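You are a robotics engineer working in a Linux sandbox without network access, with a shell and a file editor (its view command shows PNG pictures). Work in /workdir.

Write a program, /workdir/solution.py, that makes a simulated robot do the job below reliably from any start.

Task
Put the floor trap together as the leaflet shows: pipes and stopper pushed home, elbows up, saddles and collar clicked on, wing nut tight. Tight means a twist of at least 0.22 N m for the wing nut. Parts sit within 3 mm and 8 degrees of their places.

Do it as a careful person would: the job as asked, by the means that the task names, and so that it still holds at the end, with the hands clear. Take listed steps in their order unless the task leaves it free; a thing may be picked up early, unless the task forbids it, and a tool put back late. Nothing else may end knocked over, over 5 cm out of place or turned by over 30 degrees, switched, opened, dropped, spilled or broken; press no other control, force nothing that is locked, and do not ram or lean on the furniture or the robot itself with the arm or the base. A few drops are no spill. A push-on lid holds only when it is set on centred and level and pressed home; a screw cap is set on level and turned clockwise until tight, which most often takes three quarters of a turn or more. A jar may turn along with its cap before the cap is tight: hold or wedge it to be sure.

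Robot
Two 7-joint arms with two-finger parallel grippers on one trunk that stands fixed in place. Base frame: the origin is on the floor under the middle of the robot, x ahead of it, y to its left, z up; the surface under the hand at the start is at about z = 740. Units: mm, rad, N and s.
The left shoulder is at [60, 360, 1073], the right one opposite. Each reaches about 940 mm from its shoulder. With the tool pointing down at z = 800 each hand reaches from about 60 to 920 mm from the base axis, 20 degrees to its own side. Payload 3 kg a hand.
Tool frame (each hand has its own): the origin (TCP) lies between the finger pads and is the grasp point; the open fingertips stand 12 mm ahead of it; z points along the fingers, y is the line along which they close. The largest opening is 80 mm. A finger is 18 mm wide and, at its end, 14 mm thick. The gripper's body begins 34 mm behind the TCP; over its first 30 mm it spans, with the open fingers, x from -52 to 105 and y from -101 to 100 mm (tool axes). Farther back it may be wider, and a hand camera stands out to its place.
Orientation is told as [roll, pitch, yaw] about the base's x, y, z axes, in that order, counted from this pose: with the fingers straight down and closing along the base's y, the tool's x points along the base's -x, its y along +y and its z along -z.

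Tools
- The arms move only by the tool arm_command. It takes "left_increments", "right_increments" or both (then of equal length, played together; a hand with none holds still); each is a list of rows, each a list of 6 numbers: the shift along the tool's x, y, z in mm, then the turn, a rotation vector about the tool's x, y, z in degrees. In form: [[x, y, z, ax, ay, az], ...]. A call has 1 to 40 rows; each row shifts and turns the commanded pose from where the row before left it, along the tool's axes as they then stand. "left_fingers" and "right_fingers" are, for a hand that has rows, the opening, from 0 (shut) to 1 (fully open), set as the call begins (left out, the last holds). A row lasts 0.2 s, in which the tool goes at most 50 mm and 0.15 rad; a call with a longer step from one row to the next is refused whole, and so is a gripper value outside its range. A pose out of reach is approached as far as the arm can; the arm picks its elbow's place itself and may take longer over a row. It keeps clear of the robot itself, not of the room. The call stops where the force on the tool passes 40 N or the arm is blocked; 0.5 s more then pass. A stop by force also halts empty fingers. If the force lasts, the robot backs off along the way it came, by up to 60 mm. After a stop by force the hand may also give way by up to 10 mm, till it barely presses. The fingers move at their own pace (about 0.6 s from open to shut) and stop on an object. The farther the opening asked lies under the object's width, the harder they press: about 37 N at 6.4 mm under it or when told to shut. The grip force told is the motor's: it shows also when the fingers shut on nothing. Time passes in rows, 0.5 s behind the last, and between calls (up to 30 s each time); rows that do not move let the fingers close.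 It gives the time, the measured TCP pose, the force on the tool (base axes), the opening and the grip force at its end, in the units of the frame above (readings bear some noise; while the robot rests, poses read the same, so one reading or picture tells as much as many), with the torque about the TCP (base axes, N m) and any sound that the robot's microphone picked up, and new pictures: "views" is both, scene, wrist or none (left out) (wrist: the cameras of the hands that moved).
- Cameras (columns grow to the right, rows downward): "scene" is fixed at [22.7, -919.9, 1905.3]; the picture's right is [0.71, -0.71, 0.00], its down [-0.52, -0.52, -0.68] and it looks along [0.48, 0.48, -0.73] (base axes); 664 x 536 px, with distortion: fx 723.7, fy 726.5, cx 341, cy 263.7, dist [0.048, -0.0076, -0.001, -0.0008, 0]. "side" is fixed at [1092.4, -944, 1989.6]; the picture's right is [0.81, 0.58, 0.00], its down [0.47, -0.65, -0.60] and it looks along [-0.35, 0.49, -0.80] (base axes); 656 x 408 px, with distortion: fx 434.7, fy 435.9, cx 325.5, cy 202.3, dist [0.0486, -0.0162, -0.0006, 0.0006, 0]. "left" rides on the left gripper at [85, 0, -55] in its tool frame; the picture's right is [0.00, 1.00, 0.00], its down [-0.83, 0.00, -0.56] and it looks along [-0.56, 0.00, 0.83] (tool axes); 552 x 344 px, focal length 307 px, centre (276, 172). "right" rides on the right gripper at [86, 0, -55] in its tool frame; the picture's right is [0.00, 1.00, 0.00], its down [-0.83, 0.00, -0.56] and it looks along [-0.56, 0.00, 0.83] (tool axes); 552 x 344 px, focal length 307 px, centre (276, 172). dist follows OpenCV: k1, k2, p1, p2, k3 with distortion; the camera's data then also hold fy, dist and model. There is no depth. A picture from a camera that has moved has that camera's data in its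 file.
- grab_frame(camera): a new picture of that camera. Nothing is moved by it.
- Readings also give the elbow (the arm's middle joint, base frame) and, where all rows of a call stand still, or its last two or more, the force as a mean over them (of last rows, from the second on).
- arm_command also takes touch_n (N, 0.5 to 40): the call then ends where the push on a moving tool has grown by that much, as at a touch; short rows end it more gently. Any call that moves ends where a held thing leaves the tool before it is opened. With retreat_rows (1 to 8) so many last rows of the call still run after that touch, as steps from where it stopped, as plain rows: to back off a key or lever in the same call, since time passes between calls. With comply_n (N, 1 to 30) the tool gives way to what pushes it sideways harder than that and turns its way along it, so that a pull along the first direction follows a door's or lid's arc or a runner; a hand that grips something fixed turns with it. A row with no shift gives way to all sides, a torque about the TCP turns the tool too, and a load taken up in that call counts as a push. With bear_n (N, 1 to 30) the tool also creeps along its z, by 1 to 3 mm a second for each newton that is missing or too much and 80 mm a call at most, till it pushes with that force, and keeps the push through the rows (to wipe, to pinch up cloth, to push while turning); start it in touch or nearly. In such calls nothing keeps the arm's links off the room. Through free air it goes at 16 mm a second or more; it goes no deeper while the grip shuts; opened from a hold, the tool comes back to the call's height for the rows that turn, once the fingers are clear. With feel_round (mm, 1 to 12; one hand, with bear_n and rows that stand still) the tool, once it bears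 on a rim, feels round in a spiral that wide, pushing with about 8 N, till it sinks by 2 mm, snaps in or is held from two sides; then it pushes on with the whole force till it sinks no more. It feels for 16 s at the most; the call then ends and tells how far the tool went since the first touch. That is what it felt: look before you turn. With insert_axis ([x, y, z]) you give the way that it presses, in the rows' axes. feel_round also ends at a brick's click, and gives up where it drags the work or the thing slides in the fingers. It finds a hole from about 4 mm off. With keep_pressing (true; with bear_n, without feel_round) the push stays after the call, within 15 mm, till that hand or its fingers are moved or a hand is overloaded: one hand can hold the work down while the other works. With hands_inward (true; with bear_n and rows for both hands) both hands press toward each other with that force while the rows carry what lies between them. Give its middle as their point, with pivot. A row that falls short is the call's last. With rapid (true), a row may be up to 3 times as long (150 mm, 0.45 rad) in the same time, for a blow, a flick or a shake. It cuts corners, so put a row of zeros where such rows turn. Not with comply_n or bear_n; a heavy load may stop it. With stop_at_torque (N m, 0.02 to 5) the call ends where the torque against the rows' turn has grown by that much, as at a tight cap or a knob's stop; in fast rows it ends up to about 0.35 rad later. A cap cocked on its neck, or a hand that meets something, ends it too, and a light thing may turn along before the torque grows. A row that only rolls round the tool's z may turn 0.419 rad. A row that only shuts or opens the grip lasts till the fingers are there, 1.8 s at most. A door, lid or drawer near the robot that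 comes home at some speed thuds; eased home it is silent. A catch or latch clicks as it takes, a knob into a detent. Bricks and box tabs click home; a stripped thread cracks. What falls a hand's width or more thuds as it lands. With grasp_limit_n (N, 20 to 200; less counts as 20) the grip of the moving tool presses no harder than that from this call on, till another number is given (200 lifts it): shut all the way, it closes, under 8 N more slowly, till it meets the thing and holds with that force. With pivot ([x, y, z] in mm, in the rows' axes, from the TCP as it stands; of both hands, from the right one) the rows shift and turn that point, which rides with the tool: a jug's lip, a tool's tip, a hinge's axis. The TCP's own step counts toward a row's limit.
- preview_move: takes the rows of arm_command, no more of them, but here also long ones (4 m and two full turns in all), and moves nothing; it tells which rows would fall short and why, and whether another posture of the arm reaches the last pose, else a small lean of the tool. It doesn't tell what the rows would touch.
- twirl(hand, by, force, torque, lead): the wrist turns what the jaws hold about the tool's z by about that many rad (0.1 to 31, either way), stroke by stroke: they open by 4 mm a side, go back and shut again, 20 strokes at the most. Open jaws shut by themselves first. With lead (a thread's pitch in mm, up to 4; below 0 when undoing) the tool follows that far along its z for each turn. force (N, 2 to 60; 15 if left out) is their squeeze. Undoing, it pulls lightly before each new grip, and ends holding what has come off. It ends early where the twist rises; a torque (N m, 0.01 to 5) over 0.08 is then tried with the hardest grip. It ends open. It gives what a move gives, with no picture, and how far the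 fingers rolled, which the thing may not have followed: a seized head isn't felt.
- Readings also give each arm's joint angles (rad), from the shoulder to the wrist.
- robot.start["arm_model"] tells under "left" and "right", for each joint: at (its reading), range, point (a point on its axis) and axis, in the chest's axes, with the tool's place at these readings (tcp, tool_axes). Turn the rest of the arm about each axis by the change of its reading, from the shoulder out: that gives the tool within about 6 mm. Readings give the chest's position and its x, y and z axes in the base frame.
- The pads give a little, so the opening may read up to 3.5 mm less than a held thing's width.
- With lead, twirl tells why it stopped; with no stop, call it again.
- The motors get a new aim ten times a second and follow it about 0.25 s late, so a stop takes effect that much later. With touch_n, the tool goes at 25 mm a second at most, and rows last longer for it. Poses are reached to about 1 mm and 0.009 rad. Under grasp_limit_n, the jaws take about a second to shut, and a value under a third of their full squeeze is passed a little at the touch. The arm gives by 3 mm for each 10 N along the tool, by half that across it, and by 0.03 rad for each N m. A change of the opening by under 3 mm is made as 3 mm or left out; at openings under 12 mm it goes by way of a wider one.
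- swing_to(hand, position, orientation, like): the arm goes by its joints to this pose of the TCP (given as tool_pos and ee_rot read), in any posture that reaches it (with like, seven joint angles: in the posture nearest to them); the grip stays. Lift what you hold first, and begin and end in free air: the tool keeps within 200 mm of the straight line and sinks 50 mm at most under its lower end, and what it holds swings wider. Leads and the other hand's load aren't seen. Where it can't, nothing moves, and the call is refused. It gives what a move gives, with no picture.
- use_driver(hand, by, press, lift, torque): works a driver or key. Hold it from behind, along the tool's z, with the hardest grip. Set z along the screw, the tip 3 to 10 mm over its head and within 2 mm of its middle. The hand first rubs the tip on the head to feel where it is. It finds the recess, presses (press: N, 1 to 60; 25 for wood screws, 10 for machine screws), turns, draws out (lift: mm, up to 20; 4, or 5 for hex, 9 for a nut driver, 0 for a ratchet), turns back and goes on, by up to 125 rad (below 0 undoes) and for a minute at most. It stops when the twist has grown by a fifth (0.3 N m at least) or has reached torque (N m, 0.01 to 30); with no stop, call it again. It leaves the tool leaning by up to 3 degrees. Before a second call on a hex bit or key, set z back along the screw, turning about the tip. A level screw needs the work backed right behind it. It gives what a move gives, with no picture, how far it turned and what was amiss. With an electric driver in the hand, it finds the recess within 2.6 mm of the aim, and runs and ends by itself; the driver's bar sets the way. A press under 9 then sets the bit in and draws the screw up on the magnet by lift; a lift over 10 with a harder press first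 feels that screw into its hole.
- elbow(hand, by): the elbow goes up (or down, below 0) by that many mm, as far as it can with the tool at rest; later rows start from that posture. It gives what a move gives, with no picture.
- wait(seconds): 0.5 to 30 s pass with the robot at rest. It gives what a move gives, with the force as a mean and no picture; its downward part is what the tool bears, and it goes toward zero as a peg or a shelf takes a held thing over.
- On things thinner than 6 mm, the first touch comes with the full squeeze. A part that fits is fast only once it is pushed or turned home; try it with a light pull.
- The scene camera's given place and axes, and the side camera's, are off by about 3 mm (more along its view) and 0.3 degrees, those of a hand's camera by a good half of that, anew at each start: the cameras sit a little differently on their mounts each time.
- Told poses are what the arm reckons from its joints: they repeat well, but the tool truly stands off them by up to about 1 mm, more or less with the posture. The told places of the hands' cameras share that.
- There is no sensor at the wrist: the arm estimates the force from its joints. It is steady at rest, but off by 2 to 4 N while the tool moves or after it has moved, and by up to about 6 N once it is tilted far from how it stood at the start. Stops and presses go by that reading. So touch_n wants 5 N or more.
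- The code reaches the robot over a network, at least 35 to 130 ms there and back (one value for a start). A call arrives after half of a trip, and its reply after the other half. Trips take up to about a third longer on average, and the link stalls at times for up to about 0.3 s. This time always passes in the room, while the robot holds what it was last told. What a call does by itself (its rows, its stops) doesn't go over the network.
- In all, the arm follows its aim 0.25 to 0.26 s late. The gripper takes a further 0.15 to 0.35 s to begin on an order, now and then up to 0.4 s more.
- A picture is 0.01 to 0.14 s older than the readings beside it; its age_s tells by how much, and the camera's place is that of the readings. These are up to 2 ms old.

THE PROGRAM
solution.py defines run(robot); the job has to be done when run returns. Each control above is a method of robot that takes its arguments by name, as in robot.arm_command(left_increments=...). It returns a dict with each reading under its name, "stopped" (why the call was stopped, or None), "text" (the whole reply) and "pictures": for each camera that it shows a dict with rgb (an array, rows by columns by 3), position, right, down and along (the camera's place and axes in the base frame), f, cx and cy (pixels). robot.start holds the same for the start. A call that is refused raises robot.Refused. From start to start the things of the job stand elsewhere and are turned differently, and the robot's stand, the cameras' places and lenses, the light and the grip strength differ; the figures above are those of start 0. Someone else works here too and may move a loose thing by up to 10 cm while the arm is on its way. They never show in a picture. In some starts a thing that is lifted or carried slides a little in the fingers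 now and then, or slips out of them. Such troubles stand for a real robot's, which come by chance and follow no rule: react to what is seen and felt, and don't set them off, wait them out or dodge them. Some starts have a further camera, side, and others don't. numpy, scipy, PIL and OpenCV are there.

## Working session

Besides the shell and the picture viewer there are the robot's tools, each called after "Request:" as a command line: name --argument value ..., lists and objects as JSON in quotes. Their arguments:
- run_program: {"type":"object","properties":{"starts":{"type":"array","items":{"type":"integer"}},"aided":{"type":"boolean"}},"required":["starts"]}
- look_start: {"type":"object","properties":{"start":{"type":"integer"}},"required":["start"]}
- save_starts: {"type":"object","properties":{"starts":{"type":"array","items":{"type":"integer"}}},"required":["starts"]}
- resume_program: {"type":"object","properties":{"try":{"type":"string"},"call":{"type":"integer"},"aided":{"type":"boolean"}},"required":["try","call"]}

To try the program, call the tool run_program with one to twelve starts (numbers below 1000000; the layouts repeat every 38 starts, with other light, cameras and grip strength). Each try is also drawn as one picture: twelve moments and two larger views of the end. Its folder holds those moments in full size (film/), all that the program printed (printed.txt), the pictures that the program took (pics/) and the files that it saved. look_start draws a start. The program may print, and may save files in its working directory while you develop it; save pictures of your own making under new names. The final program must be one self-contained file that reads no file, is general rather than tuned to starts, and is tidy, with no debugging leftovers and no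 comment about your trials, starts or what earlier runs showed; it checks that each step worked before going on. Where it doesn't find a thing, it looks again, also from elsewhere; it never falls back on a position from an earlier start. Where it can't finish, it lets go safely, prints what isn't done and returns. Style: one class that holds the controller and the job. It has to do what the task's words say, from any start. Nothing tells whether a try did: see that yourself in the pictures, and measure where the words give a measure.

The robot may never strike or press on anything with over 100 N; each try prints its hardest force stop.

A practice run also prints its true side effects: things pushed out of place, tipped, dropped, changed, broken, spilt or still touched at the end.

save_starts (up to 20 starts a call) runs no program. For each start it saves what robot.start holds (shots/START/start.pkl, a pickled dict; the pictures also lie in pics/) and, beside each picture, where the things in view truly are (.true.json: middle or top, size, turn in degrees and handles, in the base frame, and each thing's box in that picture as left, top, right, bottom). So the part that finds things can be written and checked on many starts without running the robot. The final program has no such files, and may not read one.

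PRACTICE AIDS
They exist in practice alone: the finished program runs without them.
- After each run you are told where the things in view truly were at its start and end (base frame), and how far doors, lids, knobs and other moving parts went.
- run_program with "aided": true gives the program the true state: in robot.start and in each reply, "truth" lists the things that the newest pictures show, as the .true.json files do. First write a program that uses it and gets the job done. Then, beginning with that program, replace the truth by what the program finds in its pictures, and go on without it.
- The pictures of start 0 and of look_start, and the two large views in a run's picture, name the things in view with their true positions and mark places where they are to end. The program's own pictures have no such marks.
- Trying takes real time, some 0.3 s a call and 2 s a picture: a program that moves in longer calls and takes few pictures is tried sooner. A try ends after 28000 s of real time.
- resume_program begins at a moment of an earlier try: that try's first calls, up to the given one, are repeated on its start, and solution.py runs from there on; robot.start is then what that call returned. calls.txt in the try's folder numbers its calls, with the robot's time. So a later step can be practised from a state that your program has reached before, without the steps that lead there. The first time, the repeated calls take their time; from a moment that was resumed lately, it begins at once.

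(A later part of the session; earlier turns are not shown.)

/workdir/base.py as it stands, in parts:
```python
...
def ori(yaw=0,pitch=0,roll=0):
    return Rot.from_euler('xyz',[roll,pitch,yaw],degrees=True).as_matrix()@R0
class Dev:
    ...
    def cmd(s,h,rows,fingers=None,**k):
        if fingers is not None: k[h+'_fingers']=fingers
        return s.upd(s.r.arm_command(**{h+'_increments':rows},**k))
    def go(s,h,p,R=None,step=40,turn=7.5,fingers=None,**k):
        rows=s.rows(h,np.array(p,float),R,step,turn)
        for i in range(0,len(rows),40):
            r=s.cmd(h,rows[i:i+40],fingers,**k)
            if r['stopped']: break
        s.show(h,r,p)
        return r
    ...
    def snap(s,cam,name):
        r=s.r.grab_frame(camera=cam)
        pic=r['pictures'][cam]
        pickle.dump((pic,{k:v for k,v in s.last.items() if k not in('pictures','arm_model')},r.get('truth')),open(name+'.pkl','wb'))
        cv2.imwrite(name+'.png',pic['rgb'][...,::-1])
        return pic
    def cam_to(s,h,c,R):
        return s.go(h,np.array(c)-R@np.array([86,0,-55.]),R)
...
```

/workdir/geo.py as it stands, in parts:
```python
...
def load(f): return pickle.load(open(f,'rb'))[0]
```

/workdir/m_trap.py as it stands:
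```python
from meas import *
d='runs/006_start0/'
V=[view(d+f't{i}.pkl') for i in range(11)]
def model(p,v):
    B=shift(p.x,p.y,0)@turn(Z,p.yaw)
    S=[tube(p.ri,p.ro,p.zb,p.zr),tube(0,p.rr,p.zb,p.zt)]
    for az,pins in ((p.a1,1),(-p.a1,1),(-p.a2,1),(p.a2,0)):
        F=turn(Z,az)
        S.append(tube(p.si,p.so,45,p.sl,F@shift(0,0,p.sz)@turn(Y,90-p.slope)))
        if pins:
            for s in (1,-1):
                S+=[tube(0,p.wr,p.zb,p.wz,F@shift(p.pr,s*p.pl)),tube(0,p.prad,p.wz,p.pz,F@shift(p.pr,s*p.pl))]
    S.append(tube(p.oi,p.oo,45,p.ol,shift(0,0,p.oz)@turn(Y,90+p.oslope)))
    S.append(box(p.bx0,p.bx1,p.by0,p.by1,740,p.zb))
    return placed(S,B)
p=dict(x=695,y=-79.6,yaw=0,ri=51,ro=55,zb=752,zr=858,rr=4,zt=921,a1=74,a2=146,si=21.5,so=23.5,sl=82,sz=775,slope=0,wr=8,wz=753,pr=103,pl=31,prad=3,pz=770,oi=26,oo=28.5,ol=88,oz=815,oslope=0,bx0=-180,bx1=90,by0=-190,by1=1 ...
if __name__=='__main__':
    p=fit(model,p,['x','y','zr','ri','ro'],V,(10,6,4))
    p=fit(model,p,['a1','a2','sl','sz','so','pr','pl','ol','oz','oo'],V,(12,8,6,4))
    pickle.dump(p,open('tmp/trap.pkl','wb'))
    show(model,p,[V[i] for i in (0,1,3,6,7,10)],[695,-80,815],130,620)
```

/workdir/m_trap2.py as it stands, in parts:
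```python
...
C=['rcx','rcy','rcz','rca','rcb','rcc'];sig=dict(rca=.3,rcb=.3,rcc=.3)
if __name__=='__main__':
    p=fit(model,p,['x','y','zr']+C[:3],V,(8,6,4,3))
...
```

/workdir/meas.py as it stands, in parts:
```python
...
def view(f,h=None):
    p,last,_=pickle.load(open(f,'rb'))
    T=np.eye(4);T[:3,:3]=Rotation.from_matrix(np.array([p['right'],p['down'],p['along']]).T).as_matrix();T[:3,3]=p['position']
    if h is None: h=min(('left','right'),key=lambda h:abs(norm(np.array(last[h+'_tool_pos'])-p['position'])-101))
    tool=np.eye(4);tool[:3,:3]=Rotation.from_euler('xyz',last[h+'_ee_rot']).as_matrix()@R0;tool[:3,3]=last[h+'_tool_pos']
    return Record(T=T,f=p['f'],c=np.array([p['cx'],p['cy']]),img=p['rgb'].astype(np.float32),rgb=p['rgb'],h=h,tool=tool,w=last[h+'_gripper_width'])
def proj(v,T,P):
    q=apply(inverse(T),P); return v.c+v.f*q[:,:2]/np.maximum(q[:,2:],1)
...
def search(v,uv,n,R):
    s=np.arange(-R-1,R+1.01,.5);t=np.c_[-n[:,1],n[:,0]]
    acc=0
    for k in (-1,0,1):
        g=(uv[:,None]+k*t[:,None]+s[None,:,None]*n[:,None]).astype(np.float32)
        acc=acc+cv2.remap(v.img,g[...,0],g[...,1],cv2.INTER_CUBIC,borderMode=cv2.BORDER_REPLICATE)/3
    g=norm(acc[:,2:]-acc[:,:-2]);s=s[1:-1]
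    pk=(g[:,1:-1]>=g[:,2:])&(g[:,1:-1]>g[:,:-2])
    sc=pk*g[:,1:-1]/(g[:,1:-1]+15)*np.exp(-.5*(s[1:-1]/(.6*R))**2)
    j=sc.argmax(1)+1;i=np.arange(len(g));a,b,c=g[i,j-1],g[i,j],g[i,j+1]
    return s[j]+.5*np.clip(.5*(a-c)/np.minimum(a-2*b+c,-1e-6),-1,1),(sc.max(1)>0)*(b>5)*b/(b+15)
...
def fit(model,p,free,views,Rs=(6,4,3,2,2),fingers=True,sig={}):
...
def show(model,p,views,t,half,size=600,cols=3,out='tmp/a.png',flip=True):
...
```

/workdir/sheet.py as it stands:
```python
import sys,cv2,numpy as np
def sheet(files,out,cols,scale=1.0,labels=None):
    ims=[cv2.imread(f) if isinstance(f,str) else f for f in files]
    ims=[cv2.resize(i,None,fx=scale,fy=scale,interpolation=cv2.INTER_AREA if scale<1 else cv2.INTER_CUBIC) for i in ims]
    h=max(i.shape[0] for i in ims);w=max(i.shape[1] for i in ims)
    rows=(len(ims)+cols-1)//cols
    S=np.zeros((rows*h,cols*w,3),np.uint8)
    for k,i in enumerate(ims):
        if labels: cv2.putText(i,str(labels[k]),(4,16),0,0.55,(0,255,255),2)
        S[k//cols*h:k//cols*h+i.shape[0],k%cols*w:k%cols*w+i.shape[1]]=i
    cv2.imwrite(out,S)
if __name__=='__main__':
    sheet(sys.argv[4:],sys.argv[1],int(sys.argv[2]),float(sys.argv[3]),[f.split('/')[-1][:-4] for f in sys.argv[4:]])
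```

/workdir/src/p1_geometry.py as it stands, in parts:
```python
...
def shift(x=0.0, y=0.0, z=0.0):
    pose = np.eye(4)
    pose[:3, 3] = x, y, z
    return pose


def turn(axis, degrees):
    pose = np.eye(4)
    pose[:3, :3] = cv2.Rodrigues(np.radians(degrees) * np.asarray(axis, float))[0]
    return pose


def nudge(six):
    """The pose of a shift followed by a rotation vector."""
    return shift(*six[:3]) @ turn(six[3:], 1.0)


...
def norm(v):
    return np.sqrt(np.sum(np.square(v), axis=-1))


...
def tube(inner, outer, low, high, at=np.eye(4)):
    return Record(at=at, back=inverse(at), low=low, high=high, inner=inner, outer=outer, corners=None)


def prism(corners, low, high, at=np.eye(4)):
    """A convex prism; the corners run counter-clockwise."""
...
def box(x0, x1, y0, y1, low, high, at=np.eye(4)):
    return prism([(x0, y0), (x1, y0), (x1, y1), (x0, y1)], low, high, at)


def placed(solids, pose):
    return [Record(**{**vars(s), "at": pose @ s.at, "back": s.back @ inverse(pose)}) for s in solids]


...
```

View /workdir/tmp/a.png

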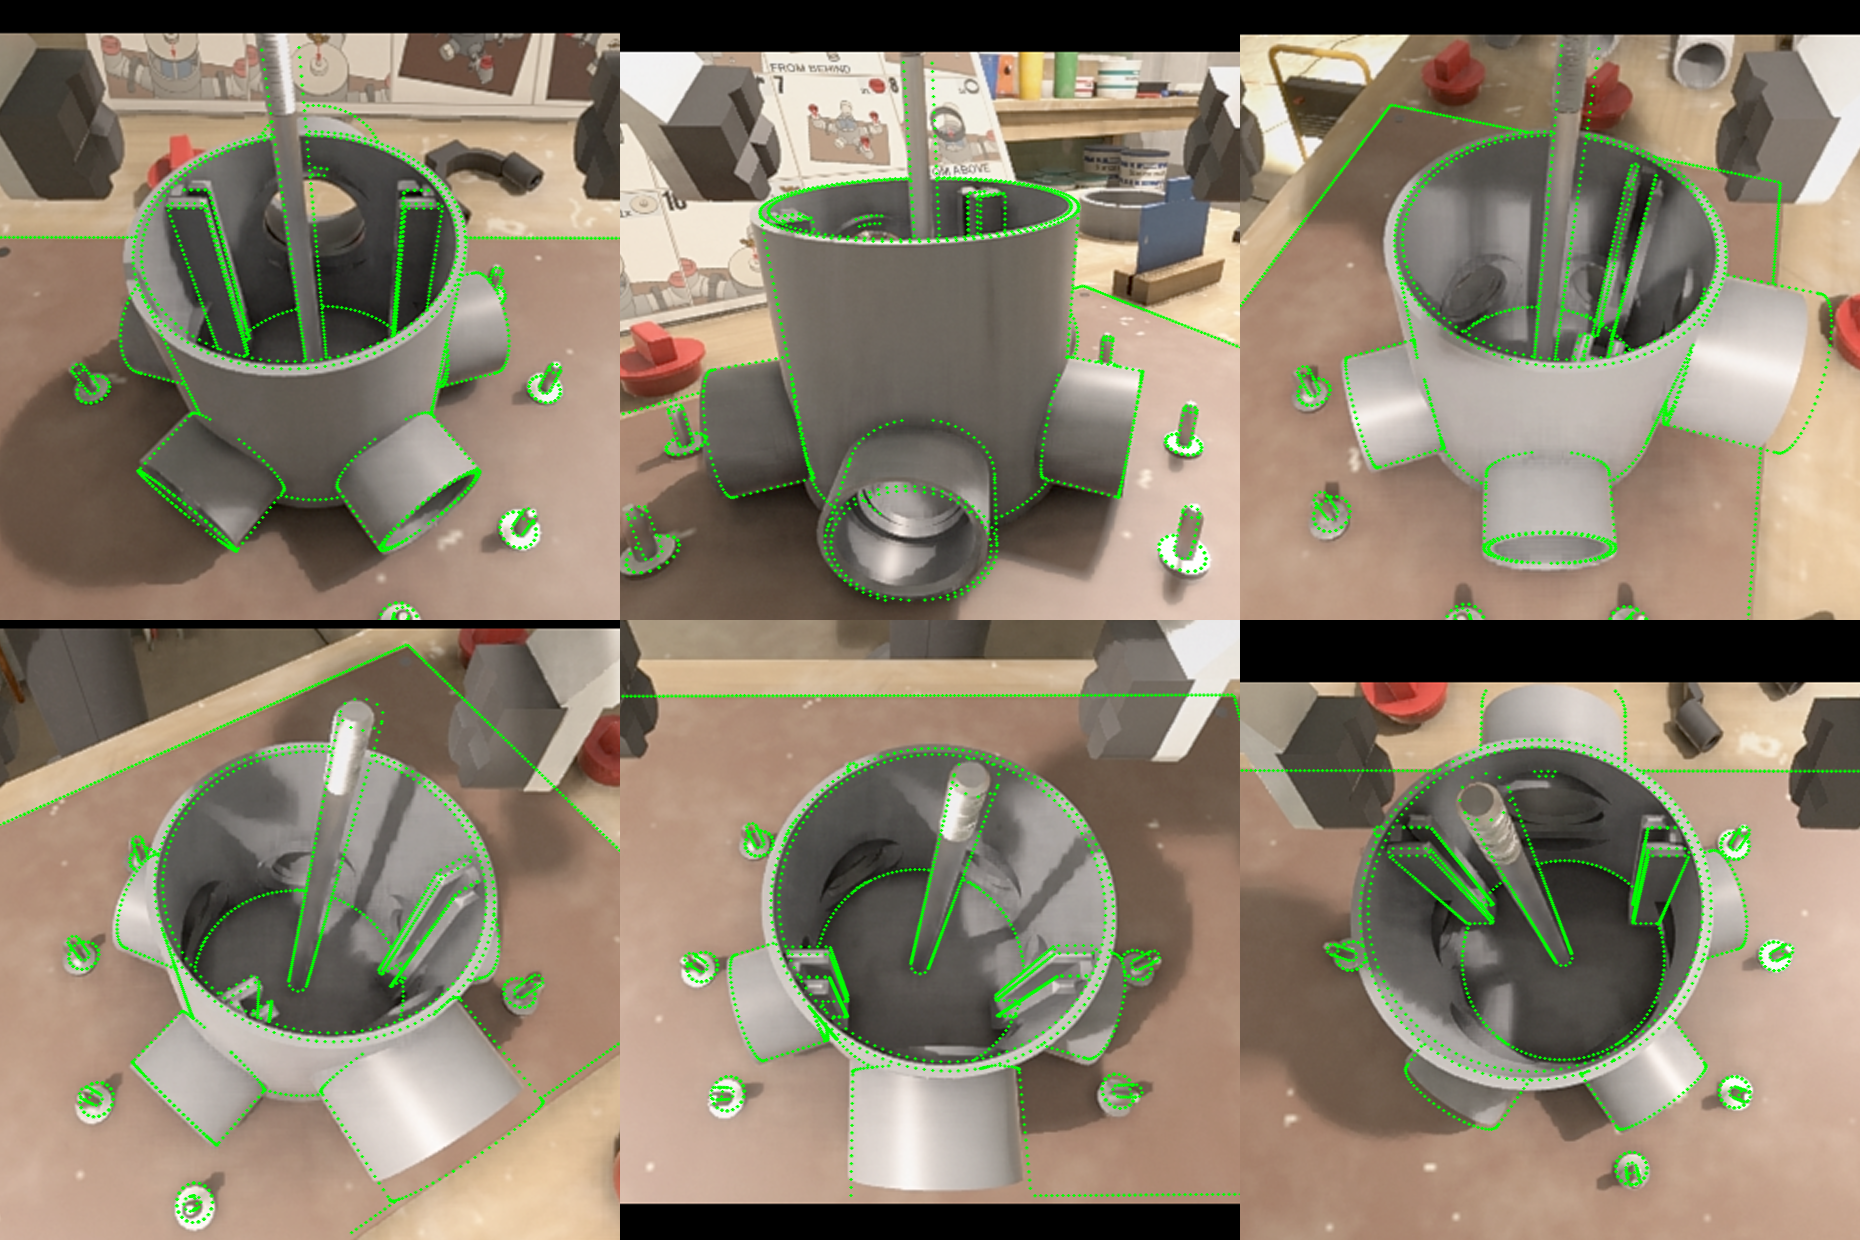

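```bash
cd /workdir; cat > m_trap3.py <<'E'
from m_trap2 import *
p.update(rcx=-3.2,rcy=0,rcz=0,ol=85,ro=55,ri=51.5,bx0=-160,bx1=100,by0=-190,by1=190,slope=0,a1=72,a2=144,pr=102,sl=80,g0=15,g1=19,g2=24,g3=28,pz=773,wz=754,zb=752,oo=28.5,oz=813)
p=fit(model,p,['x','y','zr']+C[:3],V,(6,4,3,3))
p=fit(model,p,['bx0','bx1','by0','by1','ol','oz','oo'],V,(15,8,4),sig=dict(bx0=50,by0=50,by1=50))
A=['x','y','yaw','zr','ri','ro','zb','rr','zt','a1','a2','sl','sz','so','si','slope','pr','pl','wr','wz','prad','pz','ol','oz','oo','oslope','bx0','bx1','by0','by1','g0','g1','g2','g3','gy','gz']
p=fit(model,p,A+C,V,(4,3,3,2,2,2),sig=sig)
pickle.dump(p,open('tmp/trap.pkl','wb'))
show(model,p,[V[i] for i in (2,6,10)],[695,-80,815],120,620)
E
time python3 m_trap3.py
```

```text
median res 0.97 x=694.50 y=-80.12 zr=855.26 rcx=-2.93 rcy=0.10 rcz=1.17
median res 1.22 bx0=-164.89 bx1=103.80 by0=-195.88 by1=195.06 ol=89.04 oz=809.53 oo=29.68
median res 0.48 x=694.82 y=-80.14 yaw=-0.11 zr=857.68 ri=51.90 ro=55.36 zb=754.30 rr=3.66 zt=923.75 a1=72.74 a2=144.36 sl=80.25 sz=777.60 so=23.83 si=21.30 slope=-3.48 pr=101.03 pl=30.57 wr=5.85 wz=755.85 prad=1.63 pz=775.97 ol=85.49 oz=814.07 oo=29.23 oslope=0.14 bx0=-163.65 bx1=102.88 by0=-194.20 by1=193.24 g0=17.19 g1=17.20 g2=21.57 g3=26.69 gy=34.20 gz=853.09 rcx=-2.57 rcy=3.08 rcz=2.44 rca=0.05 rcb=-0.10 rcc=0.18
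real	0m31.232s
user	0m32.667s
sys	0m0.122s
```

View /workdir/tmp/a.png

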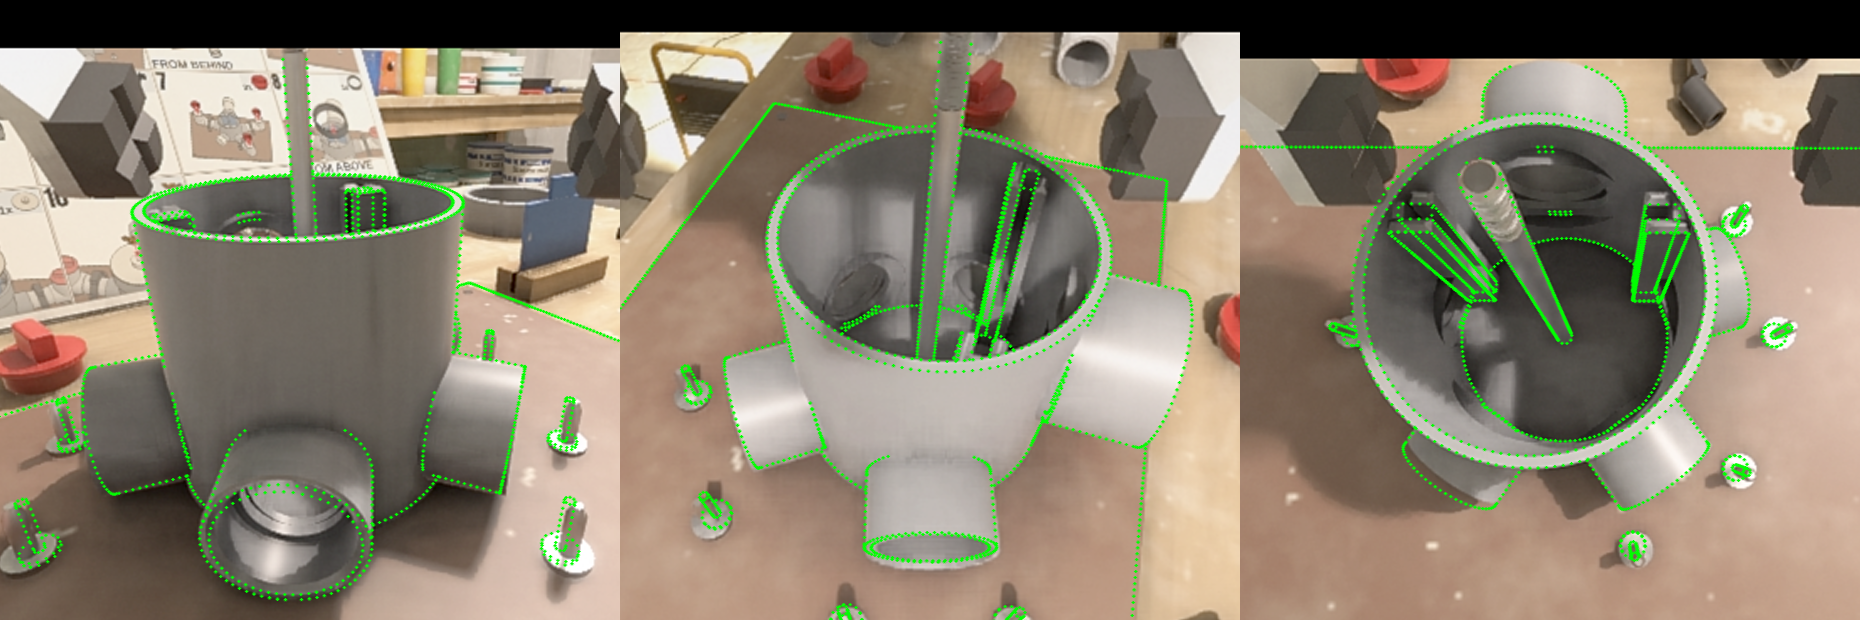

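```bash
cd /workdir; cat > ba.py <<'E'
# dev only: bundle adjustment of hand camera views on ortho-matched table texture
from meas import *
import glob,itertools
from scipy.sparse import lil_matrix
def ortho(v,T,z,c,half,res):
    g=np.arange(-half,half,res);Xs,Ys=np.meshgrid(c[0]+g,c[1]+g,indexing='ij')
    uv=proj(v,T,np.stack([Xs,Ys,0*Xs+z],-1).reshape(-1,3)).reshape(*Xs.shape,2).astype(np.float32)
    return cv2.remap(v.g,uv[...,0],uv[...,1],cv2.INTER_CUBIC),uv
def tracks(V):
    obs=[];pts=[]
    for v in V: v.g=np.log(v.img.mean(2)+10)
    for v in V:
        c=cv2.goodFeaturesToTrack(cv2.GaussianBlur(v.g,(0,0),1),200,0.003,12)[:,0]
        for u in c:
            d=v.T[:3,:3]@np.r_[(u-v.c)/v.f,1]
            if d[2]>-.4: continue
            P=v.T[:3,3]+d*(740-v.T[2,3])/d[2]
            if 535<P[0]<795 and -272<P[1]<112: P=v.T[:3,3]+d*(752-v.T[2,3])/d[2]
            if not(450<P[0]<1000) or any(norm(P-q)<8 for q in pts): continue
            def inside(uv): return (uv>2).all() and (uv<[549,341]).all()
            a,uv=ortho(v,v.T,P[2],P,8,.5)
            if not inside(uv): continue
            o=[]
            for j,w in enumerate(V):
                if norm(w.T[:3,3]-P)>400 or (w.T[2,3]-P[2])/norm(w.T[:3,3]-P)<.35: continue
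                b,uv=ortho(w,w.T,P[2],P,18,.5)
                if not inside(uv[15:-15,15:-15]): continue
                m=cv2.matchTemplate(b,a,cv2.TM_CCOEFF_NORMED);k=np.unravel_index(m.argmax(),m.shape)
                if m[k]<.85 or min(k)==0 or max(k)==len(m)-1: continue
                if np.maximum(m*(np.hypot(*(np.indices(m.shape)-np.array(k)[:,None,None]))>5),0).max()>m[k]-.12: continue
                f=lambda a,b,c:.5*(a-c)/(a-2*b+c)
                s=np.array(k)+[f(*m[k[0]-1:k[0]+2,k[1]]),f(*m[k[0],k[1]-1:k[1]+2])]-20
                o.append((j,len(pts),*proj(w,w.T,(P+np.r_[s*.5,0])[None])[0]))
            if len(o)>=3: pts.append(P);obs+=o
    return np.array(pts),np.array(obs)
def adjust(V,pts,obs):
    vi,pi=obs[:,0].astype(int),obs[:,1].astype(int);n=len(V)
    def poses(x): return [v.T@nudge(x[:6])@nudge(x[8+6*i:14+6*i]) for i,v in enumerate(V)]
    def res(x):
        T=np.array(poses(x));P=x[8+6*n:].reshape(-1,3)
        q=np.einsum('nji,nj->ni',T[vi,:3,:3],P[pi]-T[vi,:3,3])
        r=(V[0].c+V[0].f*q[:,:2]/q[:,2:]-obs[:,2:])/.3
        return np.r_[r.ravel(),x[:6]/[3,3,3,.3,.3,.3],(x[8:8+6*n].reshape(-1,6)/[.5,.5,.5,.08,.08,.08]).ravel(),(P[:,2]-np.where(pts[:,2]>745,x[7],x[6]))/.3]
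    x=np.r_[np.zeros(6),740,752,np.zeros(6*n),pts.ravel()]
    for it in range(12):
        r=res(x);J=np.zeros((len(r),len(x)))
        for k in range(8+6*n):
            e=np.zeros(len(x));e[k]=1e-3;J[:,k]=(res(x+e)-r)/1e-3
        for k in range(3):
            e=np.zeros(len(x));e[8+6*n+k::3]=1e-3;dr=(res(x+e)-r)/1e-3
            rows=np.r_[np.arange(2*len(obs)),len(r)-len(pts)+np.arange(len(pts))];J[rows,8+6*n+k+3*np.r_[np.repeat(pi,2),np.arange(len(pts))]]=dr[rows]
        w=1/(1+(r/max(1.5,30*.5**it))**2);w[2*len(obs):-len(pts)]=1
        x=x-np.linalg.solve((J.T*w)@J+1e-6*np.eye(len(x)),(J.T*w)@r)
    print(len(pts),len(obs),'median',np.median(abs(r[:2*len(obs)]))*.3,'mount',x[:6],'table',x[6:8],'per view sd',x[8:8+6*n].reshape(-1,6).std(0))
    return poses(x)
if __name__=='__main__':
    d=sys.argv[1];out={}
    F=sorted(glob.glob(d+'/*.pkl'));A=[view(f) for f in F]
    for h in ('right','left'):
        V=[v for v in A if v.h==h];N=[f for f,v in zip(F,A) if v.h==h]
        out.update(zip([f.split('/')[-1][:-4] for f in N],adjust(V,*tracks(V))))
    pickle.dump(out,open('tmp/cams.pkl','wb'))
E
time python3 ba.py runs/006_start0
```

```text
75 336 median 0.0381961632408121 mount [-2.25  2.51  3.89 -0.07 -0.19  0.08] table [740.2  752.17] per view sd [0.16 0.13 0.16 0.02 0.02 0.01]
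38 149 median 0.046807811056226 mount [ 0.38 -0.23  1.2  -0.06  0.07 -0.02] table [739.25 752.  ] per view sd [0.09 0.05 0.09 0.01 0.01 0.02]
real	0m13.004s
user	0m14.775s
sys	0m0.116s
```

```bash
cd /workdir; cat >> meas.py <<'E'
def bview(n,d='runs/006_start0/',c='tmp/cams.pkl'):
    v=view(d+n+'.pkl');v.T=pickle.load(open(c,'rb'))[n];return v
E
sed -i 's/sc=pk\*g\[:,1:-1\]\/(g\[:,1:-1\]+15)/sc=pk*g[:,1:-1]\/(g[:,1:-1]+40)/' meas.py
cat > m_trap3.py <<'E'
from m_trap2 import *
V=[bview(f't{i}') for i in range(11)]
p.update(rcx=0,x=695,y=-80,ol=85,ro=55,ri=51.5,zr=857,bx0=-160,bx1=100,by0=-190,by1=190,slope=0,a1=72,a2=144,pr=102,sl=80,g0=15,g1=19,g2=24,g3=28,pz=773,wz=754,zb=752,oo=29,oz=813,sz=777,zt=923,gz=853)
p=fit(model,p,['x','y','zr','yaw'],V,(4,3))
p=fit(model,p,['bx0','bx1','by0','by1'],V,(15,8,4),sig=dict(bx0=50,by0=50,by1=50))
A=['x','y','yaw','zr','ri','ro','zb','rr','zt','a1','a2','sl','sz','so','si','slope','pr','pl','wr','wz','prad','pz','ol','oz','oo','oslope','bx0','bx1','by0','by1','g0','g1','g2','g3','gy','gz']
p=fit(model,p,A,V,(4,3,3,2,2,2),sig=sig)
pickle.dump(p,open('tmp/trap.pkl','wb'))
show(model,p,[V[i] for i in (2,6,10)],[695,-80,815],120,620)
E
time python3 m_trap3.py
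```

```text
median res 0.83 x=694.68 y=-80.57 zr=857.15 yaw=-0.03
median res 0.93 bx0=-164.57 bx1=104.83 by0=-194.17 by1=194.87
median res 0.23 x=694.80 y=-80.17 yaw=-0.07 zr=857.04 ri=51.71 ro=55.13 zb=752.32 rr=3.88 zt=921.70 a1=72.04 a2=144.01 sl=81.10 sz=776.87 so=24.08 si=22.34 slope=-0.28 pr=103.11 pl=31.03 wr=7.98 wz=755.01 prad=3.21 pz=771.32 ol=85.10 oz=814.02 oo=29.05 oslope=-0.19 bx0=-164.45 bx1=104.54 by0=-194.41 by1=194.12 g0=17.15 g1=18.06 g2=26.53 g3=26.53 gy=33.89 gz=852.44
real	0m24.961s
user	0m26.394s
sys	0m0.108s
```

View /workdir/tmp/a.png

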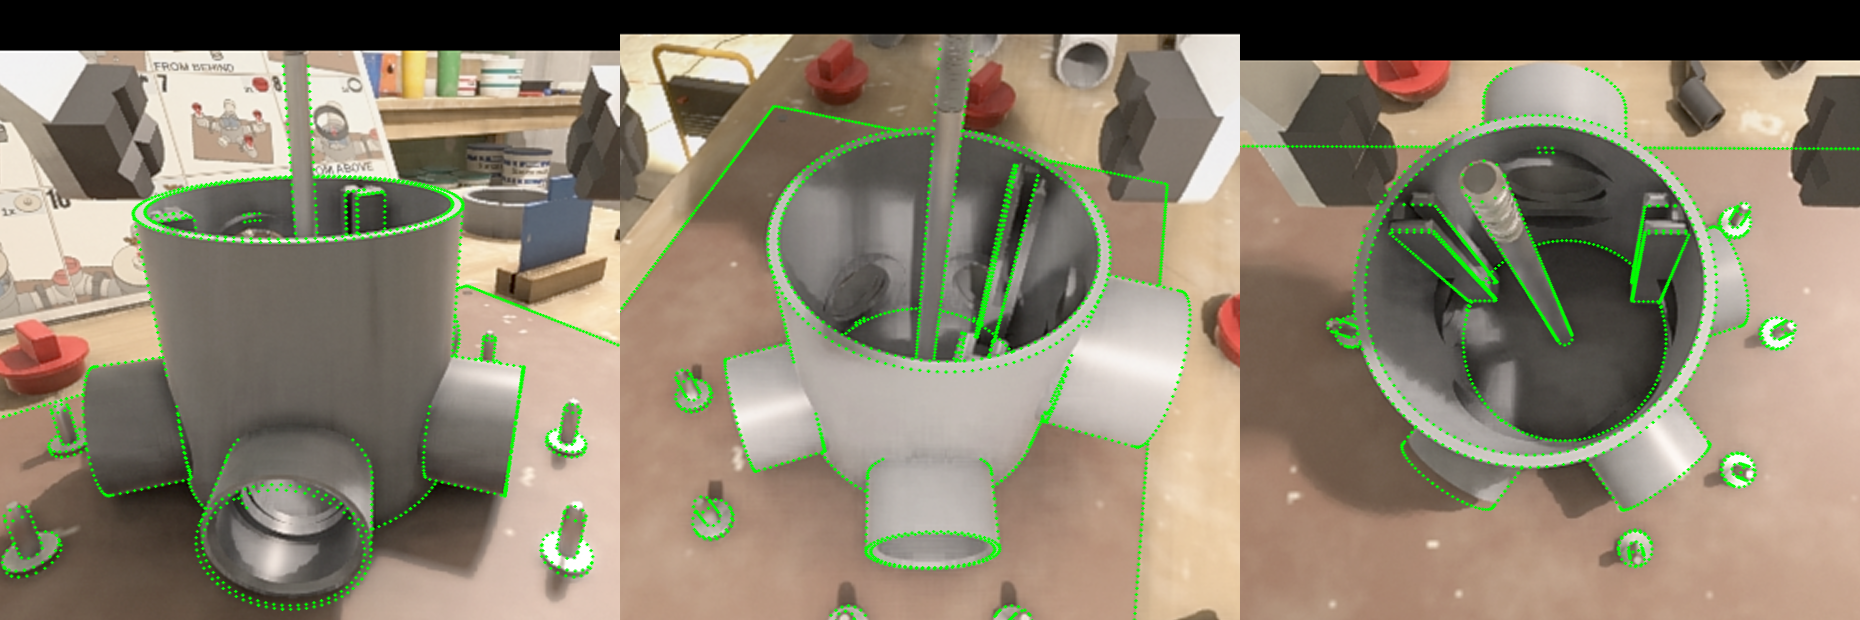

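```bash
cd /workdir; cat > m_parts.py <<'E'
from meas import *
AX=turn(Y,90)  # local z -> +x
AY=turn(X,90)  # local z -> -y, local y -> z
YZ=np.array([[0,0,1,0],[1,0,0,0],[0,1,0,0],[0,0,0,1.]]) # local (y,z,x)
def pose(p): return shift(p.x,p.y,p.z)@turn(Z,p.yaw)@turn(Y,p.pit)
def branch(p,v): return placed([tube(p.pi,p.pr,p.tip,p.sh,AX),tube(0,p.er,p.sh,0,AX),tube(p.ei,p.er,p.eb,p.top),box(-p.fx,p.fx,-p.fy,p.fy,p.f0,p.f1)],pose(p))
def outlet(p,v): return placed([tube(p.pi,p.pr,-50,p.sh,AX),tube(p.si,p.sr,p.sh,p.end,AX)],pose(p))
def stop(p,v):
    a=np.radians(22.5+45*np.arange(8));return placed([tube(0,p.pr,p.tip,p.sh,AX),prism(p.af/np.cos(np.pi/8)*np.c_[np.cos(a),np.sin(a)],p.sh,21.5,AX)],pose(p))
def bung(p,v): return placed([tube(0,p.pr,0,p.z1),tube(0,p.fr,p.z1,p.z2),box(-p.hx,p.hx,-p.hy,p.hy,p.z2,p.z3)],pose(p))
def lid(p,v): return placed([tube(0,p.pr,0,p.z1),tube(0,p.fr,p.z1,p.z2),tube(p.hi,p.hr,p.z2,p.z3)],pose(p))
def collar(p,v): return placed([tube(p.ri,p.ro,p.z1,p.z2),tube(55.4,p.ro,0,p.z1)],pose(p))
def baffle(p,v): return placed([box(-p.t,p.t,-p.w,p.w,0,p.h),box(-p.t,p.t,-p.tw,p.tw,p.h,p.th)],pose(p))+[box(p.x+p.c0,p.x+p.c1,p.y-p.cw,p.y+p.cw,740,p.ch),box(p.x+p.c2,p.x+p.c3,p.y-p.cw,p.y+p.cw,740,p.ch)]
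def nut(p,v): return placed([tube(p.ri,p.ro,0,p.h)]+[prism([(7,p.a),(p.b,p.c),(p.d,p.e),(p.f,p.g),(7,p.i)],-p.t,p.t,turn(Z,k)@AY) for k in (0,180)],pose(p))
def saddle(p,v):
    S=[tube(p.fi,p.fr,0,p.fh,shift(0,s*p.fy)) for s in (1,-1)]+[box(-p.bx,p.bx,-p.by,p.by,p.b0,p.b1)]
    a=np.radians(np.linspace(p.a0,180-p.a0,9))
    for u,w in zip(a,a[1:]): S.append(prism([(r*np.cos(k),p.az+r*np.sin(k)) for r,k in ((p.ri,u),(p.ro,u),(p.ro,w),(p.ri,w))],-p.t,p.t,YZ))
    return placed(S,pose(p))
J={'branch':(branch,4,dict(x=571.5,y=329,z=765,yaw=89,pit=-3,pi=17,pr=20,tip=-97.5,sh=-28,er=23.5,ei=21.5,eb=-20,top=51,fx=15,fy=15,f0=-25,f1=-21),[571,292,777],80),
'outlet':(outlet,3,dict(x=818,y=295,z=772,yaw=90,pit=-2,pi=22,pr=25,sh=25,si=25,sr=28.5,end=50),[818,295,772],70),
'stop':(stop,3,dict(x=832,y=193,z=762.6,yaw=88,pit=0,pr=20,tip=-21.5,sh=-3.5,af=22.6),[832,193,763],42),
'bung':(bung,3,dict(x=559,y=162,z=740,yaw=79,pit=0,pr=20,z1=14,z2=17,z3=33,fr=23.5,hx=16,hy=6),[559,162,756],36),
'lid':(lid,2,dict(x=676,y=-575,z=740,yaw=0,pit=0,pr=51,z1=7,z2=11,z3=25,fr=58,hi=4.5,hr=16),[676,-575,752],70),
'collar':(collar,2,dict(x=939,y=-485,z=740,yaw=0,pit=0,ri=52,ro=59,z1=10,z2=38),[939,-485,760],75),
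'baffle':(baffle,2,dict(x=782,y=-355,z=744,yaw=0,pit=2,t=2,w=42,h=70,tw=16,th=86,c0=-14,c1=-4,c2=2,c3=12,cw=48,ch=760),[782,-355,790],70),
'nut':(nut,4,dict(x=564,y=-389,z=740,yaw=14,pit=0,ri=4,ro=9,h=12,a=3,b=18,c=8,d=22,e=18,f=16,g=21,i=12,t=1.8),[564,-389,750],32),
'saddle':(saddle,4,dict(x=545,y=-513,z=748,yaw=-84,pit=91,fi=4.5,fr=8,fh=22,fy=31,bx=8,by=13,b0=46,b1=58,a0=0,az=22,ri=21.5,ro=26,t=6),[548,-542,748],55)}
if __name__=='__main__':
    ims=[]
    for n in sys.argv[1:]:
        m,k,p,t,h=J[n];V=[bview(f'{n}{i}') for i in range(k)]
        if n in('outlet','stop','branch'): V+=[bview(f'{q}{i}') for q in('outlet','stop') if q!=n and n!='branch' for i in range(3)]
        print(n);p=fit(m,p,['x','y','yaw'],V,(10,6,4))
        p=fit(m,p,[a for a in p if not(a in('z','pit') and n in('bung','lid','collar','nut'))],V,(6,4,3,3,2,2),sig=dict(z=.5))
        show(m,p,V[:2],t,h,390,2,'tmp/c.png');ims.append(cv2.imread('tmp/c.png'))
    sheet(ims,'tmp/a.png',2)
E
time python3 m_parts.py branch outlet stop bung lid collar baffle nut saddle
```

```text
branch
median res 0.88 x=572.65 y=328.46 yaw=89.15
median res 0.22 x=572.80 y=328.66 z=764.67 yaw=89.25 pit=-3.35 pi=16.75 pr=20.10 tip=-97.11 sh=-31.22 er=23.53 ei=21.73 eb=-16.97 top=52.27 fx=16.75 fy=16.77 f0=-24.15 f1=-24.15
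outlet
median res 0.70 x=818.71 y=294.09 yaw=90.39
median res 0.17 x=819.24 y=294.12 z=770.91 yaw=90.15 pit=-1.68 pi=21.78 pr=25.05 sh=26.07 si=25.15 sr=28.42 end=50.20
stop
median res 0.40 x=832.61 y=192.77 yaw=88.15
median res 0.20 x=833.13 y=192.61 z=761.76 yaw=88.03 pit=0.08 pr=20.09 tip=-20.78 sh=-3.33 af=22.76
bung
median res 0.81 x=560.77 y=161.93 yaw=79.92
median res 0.28 x=560.84 y=161.91 yaw=78.89 pr=18.48 z1=13.23 z2=16.20 z3=32.06 fr=23.57 hx=14.95 hy=5.76
lid
median res 0.52 x=675.98 y=-575.41 yaw=8.87
median res 0.17 x=675.85 y=-575.45 yaw=6.51 pr=47.05 z1=7.17 z2=11.26 z3=25.32 fr=58.16 hi=4.41 hr=16.07
collar
median res 3.48 x=932.72 y=-482.59 yaw=22.82
median res 0.58 x=935.44 y=-482.60 yaw=24.01 ri=55.69 ro=59.83 z1=7.68 z2=36.55
baffle
median res 0.64 x=779.09 y=-355.43 yaw=-0.16
median res 0.22 x=779.10 y=-355.39 z=744.17 yaw=-0.04 pit=2.11 t=2.02 w=41.96 h=69.22 tw=15.68 th=85.77 c0=-17.75 c1=-2.31 c2=2.79 c3=4.66 cw=49.82 ch=761.19
nut
median res 0.52 x=563.52 y=-389.20 yaw=14.58
median res 0.26 x=563.53 y=-389.21 yaw=14.18 ri=4.15 ro=8.98 h=12.15 a=3.22 b=17.21 c=5.49 d=21.68 e=17.87 f=14.18 g=21.12 i=11.40 t=1.95
saddle
median res 1.02 x=544.69 y=-513.95 yaw=-84.10
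median res 0.19 x=544.61 y=-514.10 z=748.33 yaw=-84.11 pit=91.04 fi=5.38 fr=7.78 fh=24.03 fy=31.06 bx=6.64 by=13.56 b0=44.38 b1=57.62 a0=0.18 az=21.89 ri=21.19 ro=26.57 t=7.00
real	0m7.588s
user	0m7.694s
sys	0m0.096s
```

View /workdir/tmp/a.png

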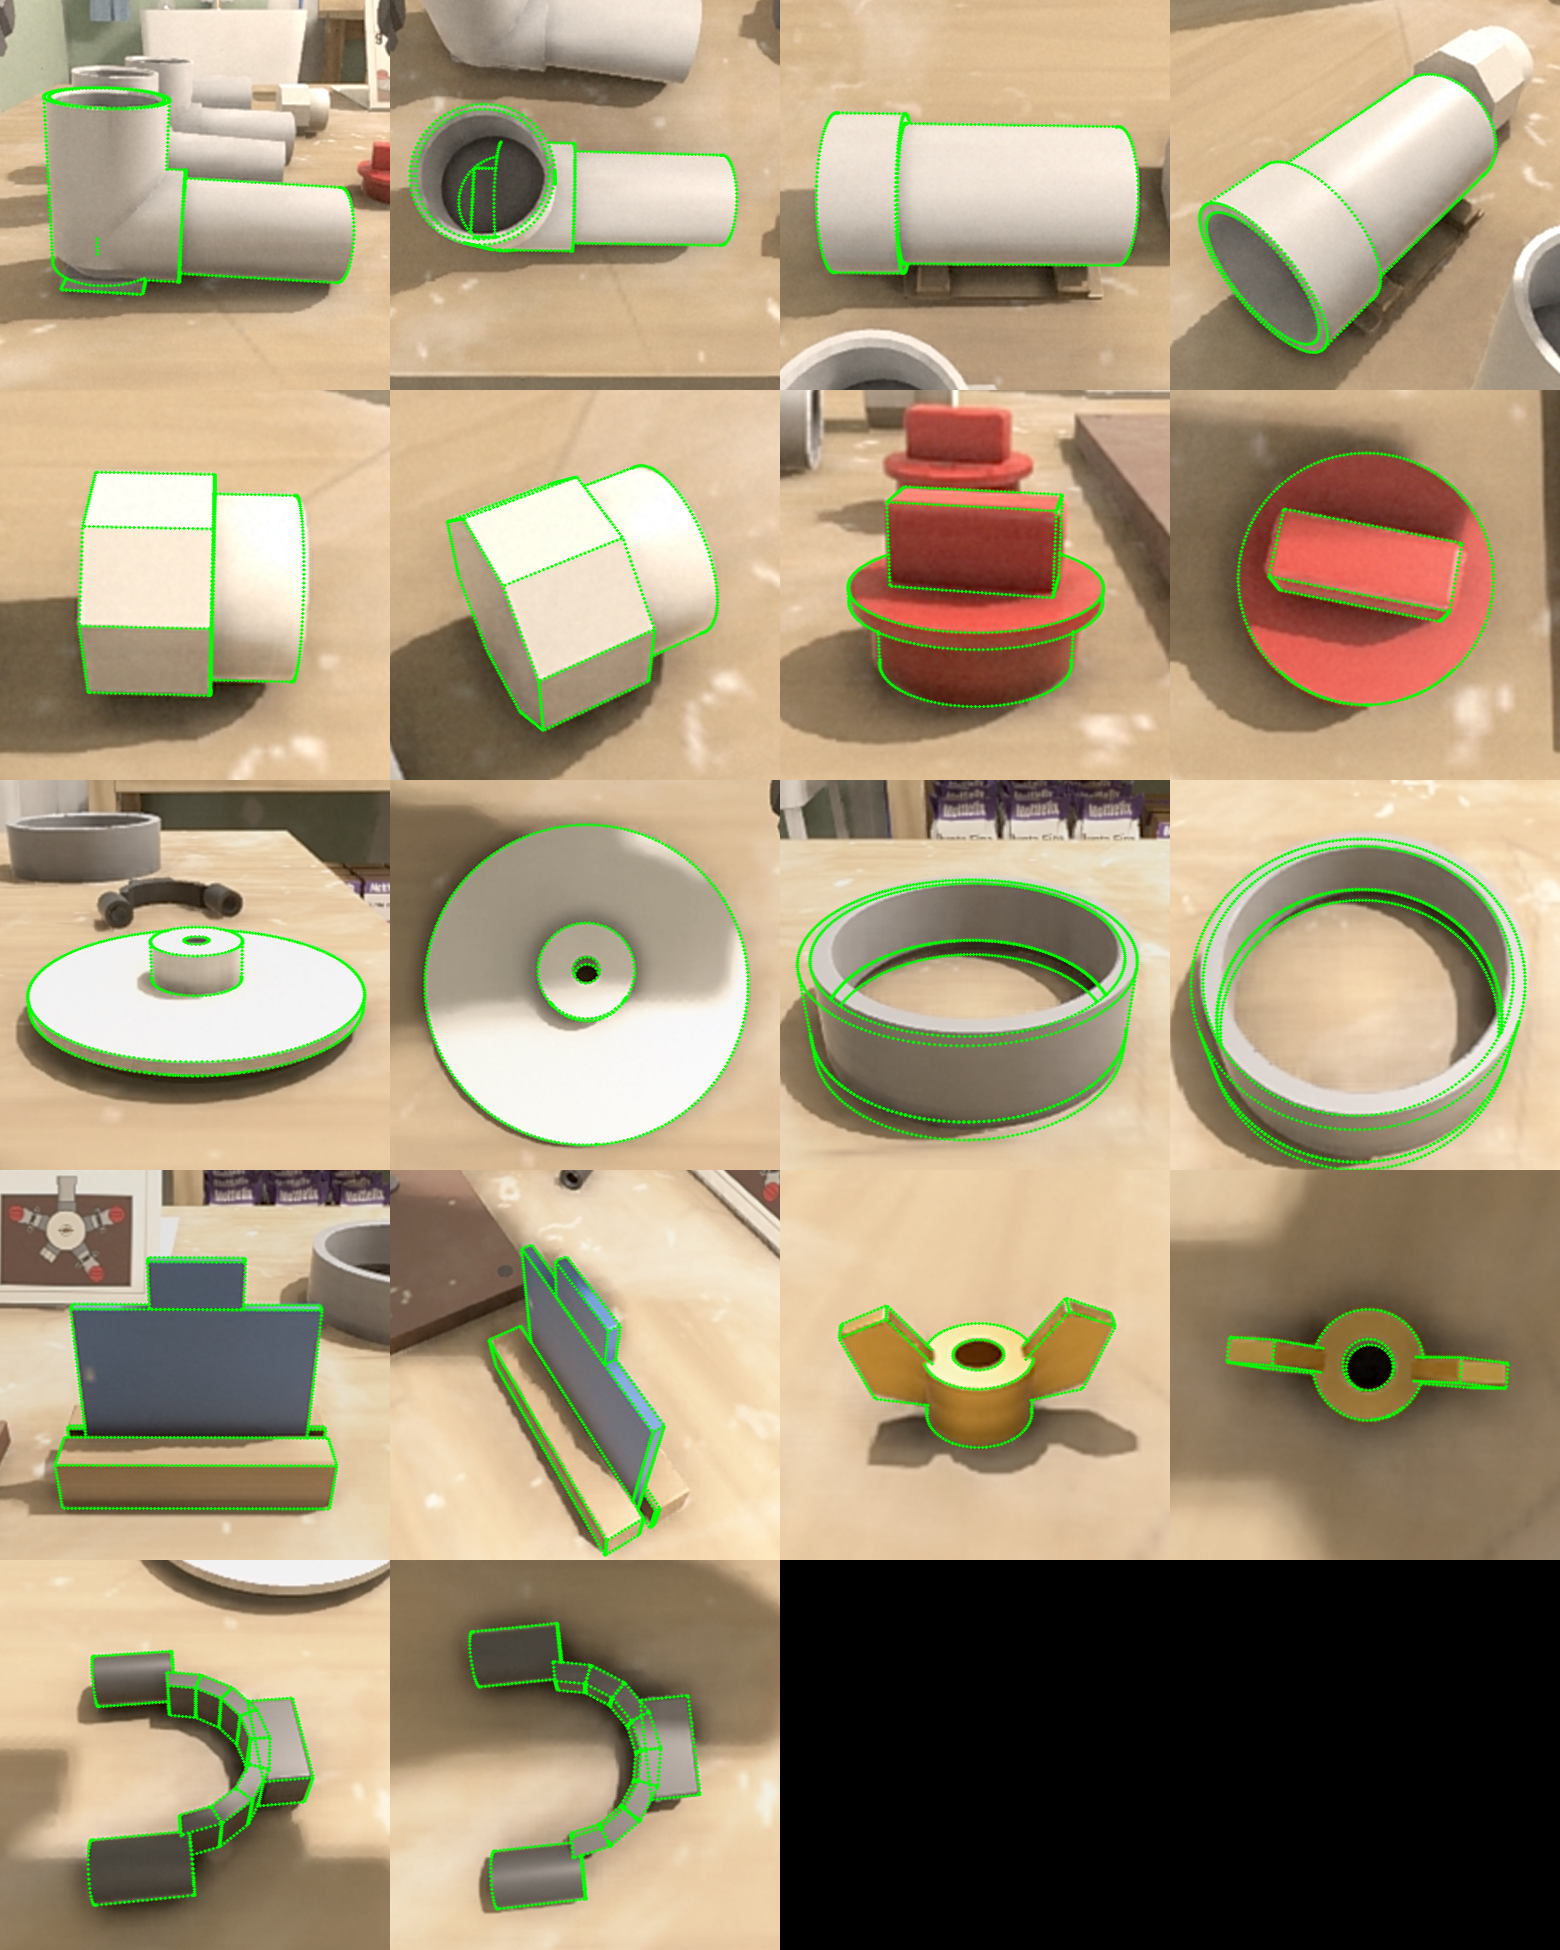

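```bash
cd /workdir; cat base.py > solution.py; cat >> solution.py <<'E'
def run(robot):
    d=Dev(robot)
    d.go('right',[520,-120,950],ori())
    d.go('left',[520,400,1100],ori(-90,-20))
    d.cam_to('left',[520,330,1060],ori(-90,-55.8))
    for k,yaw in enumerate((0,90,180)):
        d.go('right',[520,-120,950],ori(yaw),fingers=[1,.5,0][k]); d.cmd('right',[[0]*6]*2)
        d.snap('left','g%d'%k); pickle.dump(d.pose('right'),open('g%d.pose'%k,'wb'))
    d.cam_to('left',[520,110,950],ori(-90,-55.8))
    for k,yaw,f in ((3,180,1),(4,90,1),(5,90,0),(6,0,.3)):
        d.go('right',[520,-120,950],ori(yaw),fingers=f); d.cmd('right',[[0]*6]*4)
        d.snap('left','g%d'%k); pickle.dump(d.pose('right'),open('g%d.pose'%k,'wb'))
        d.snap('right','h%d'%k)
E
```

```text
(no output)
```

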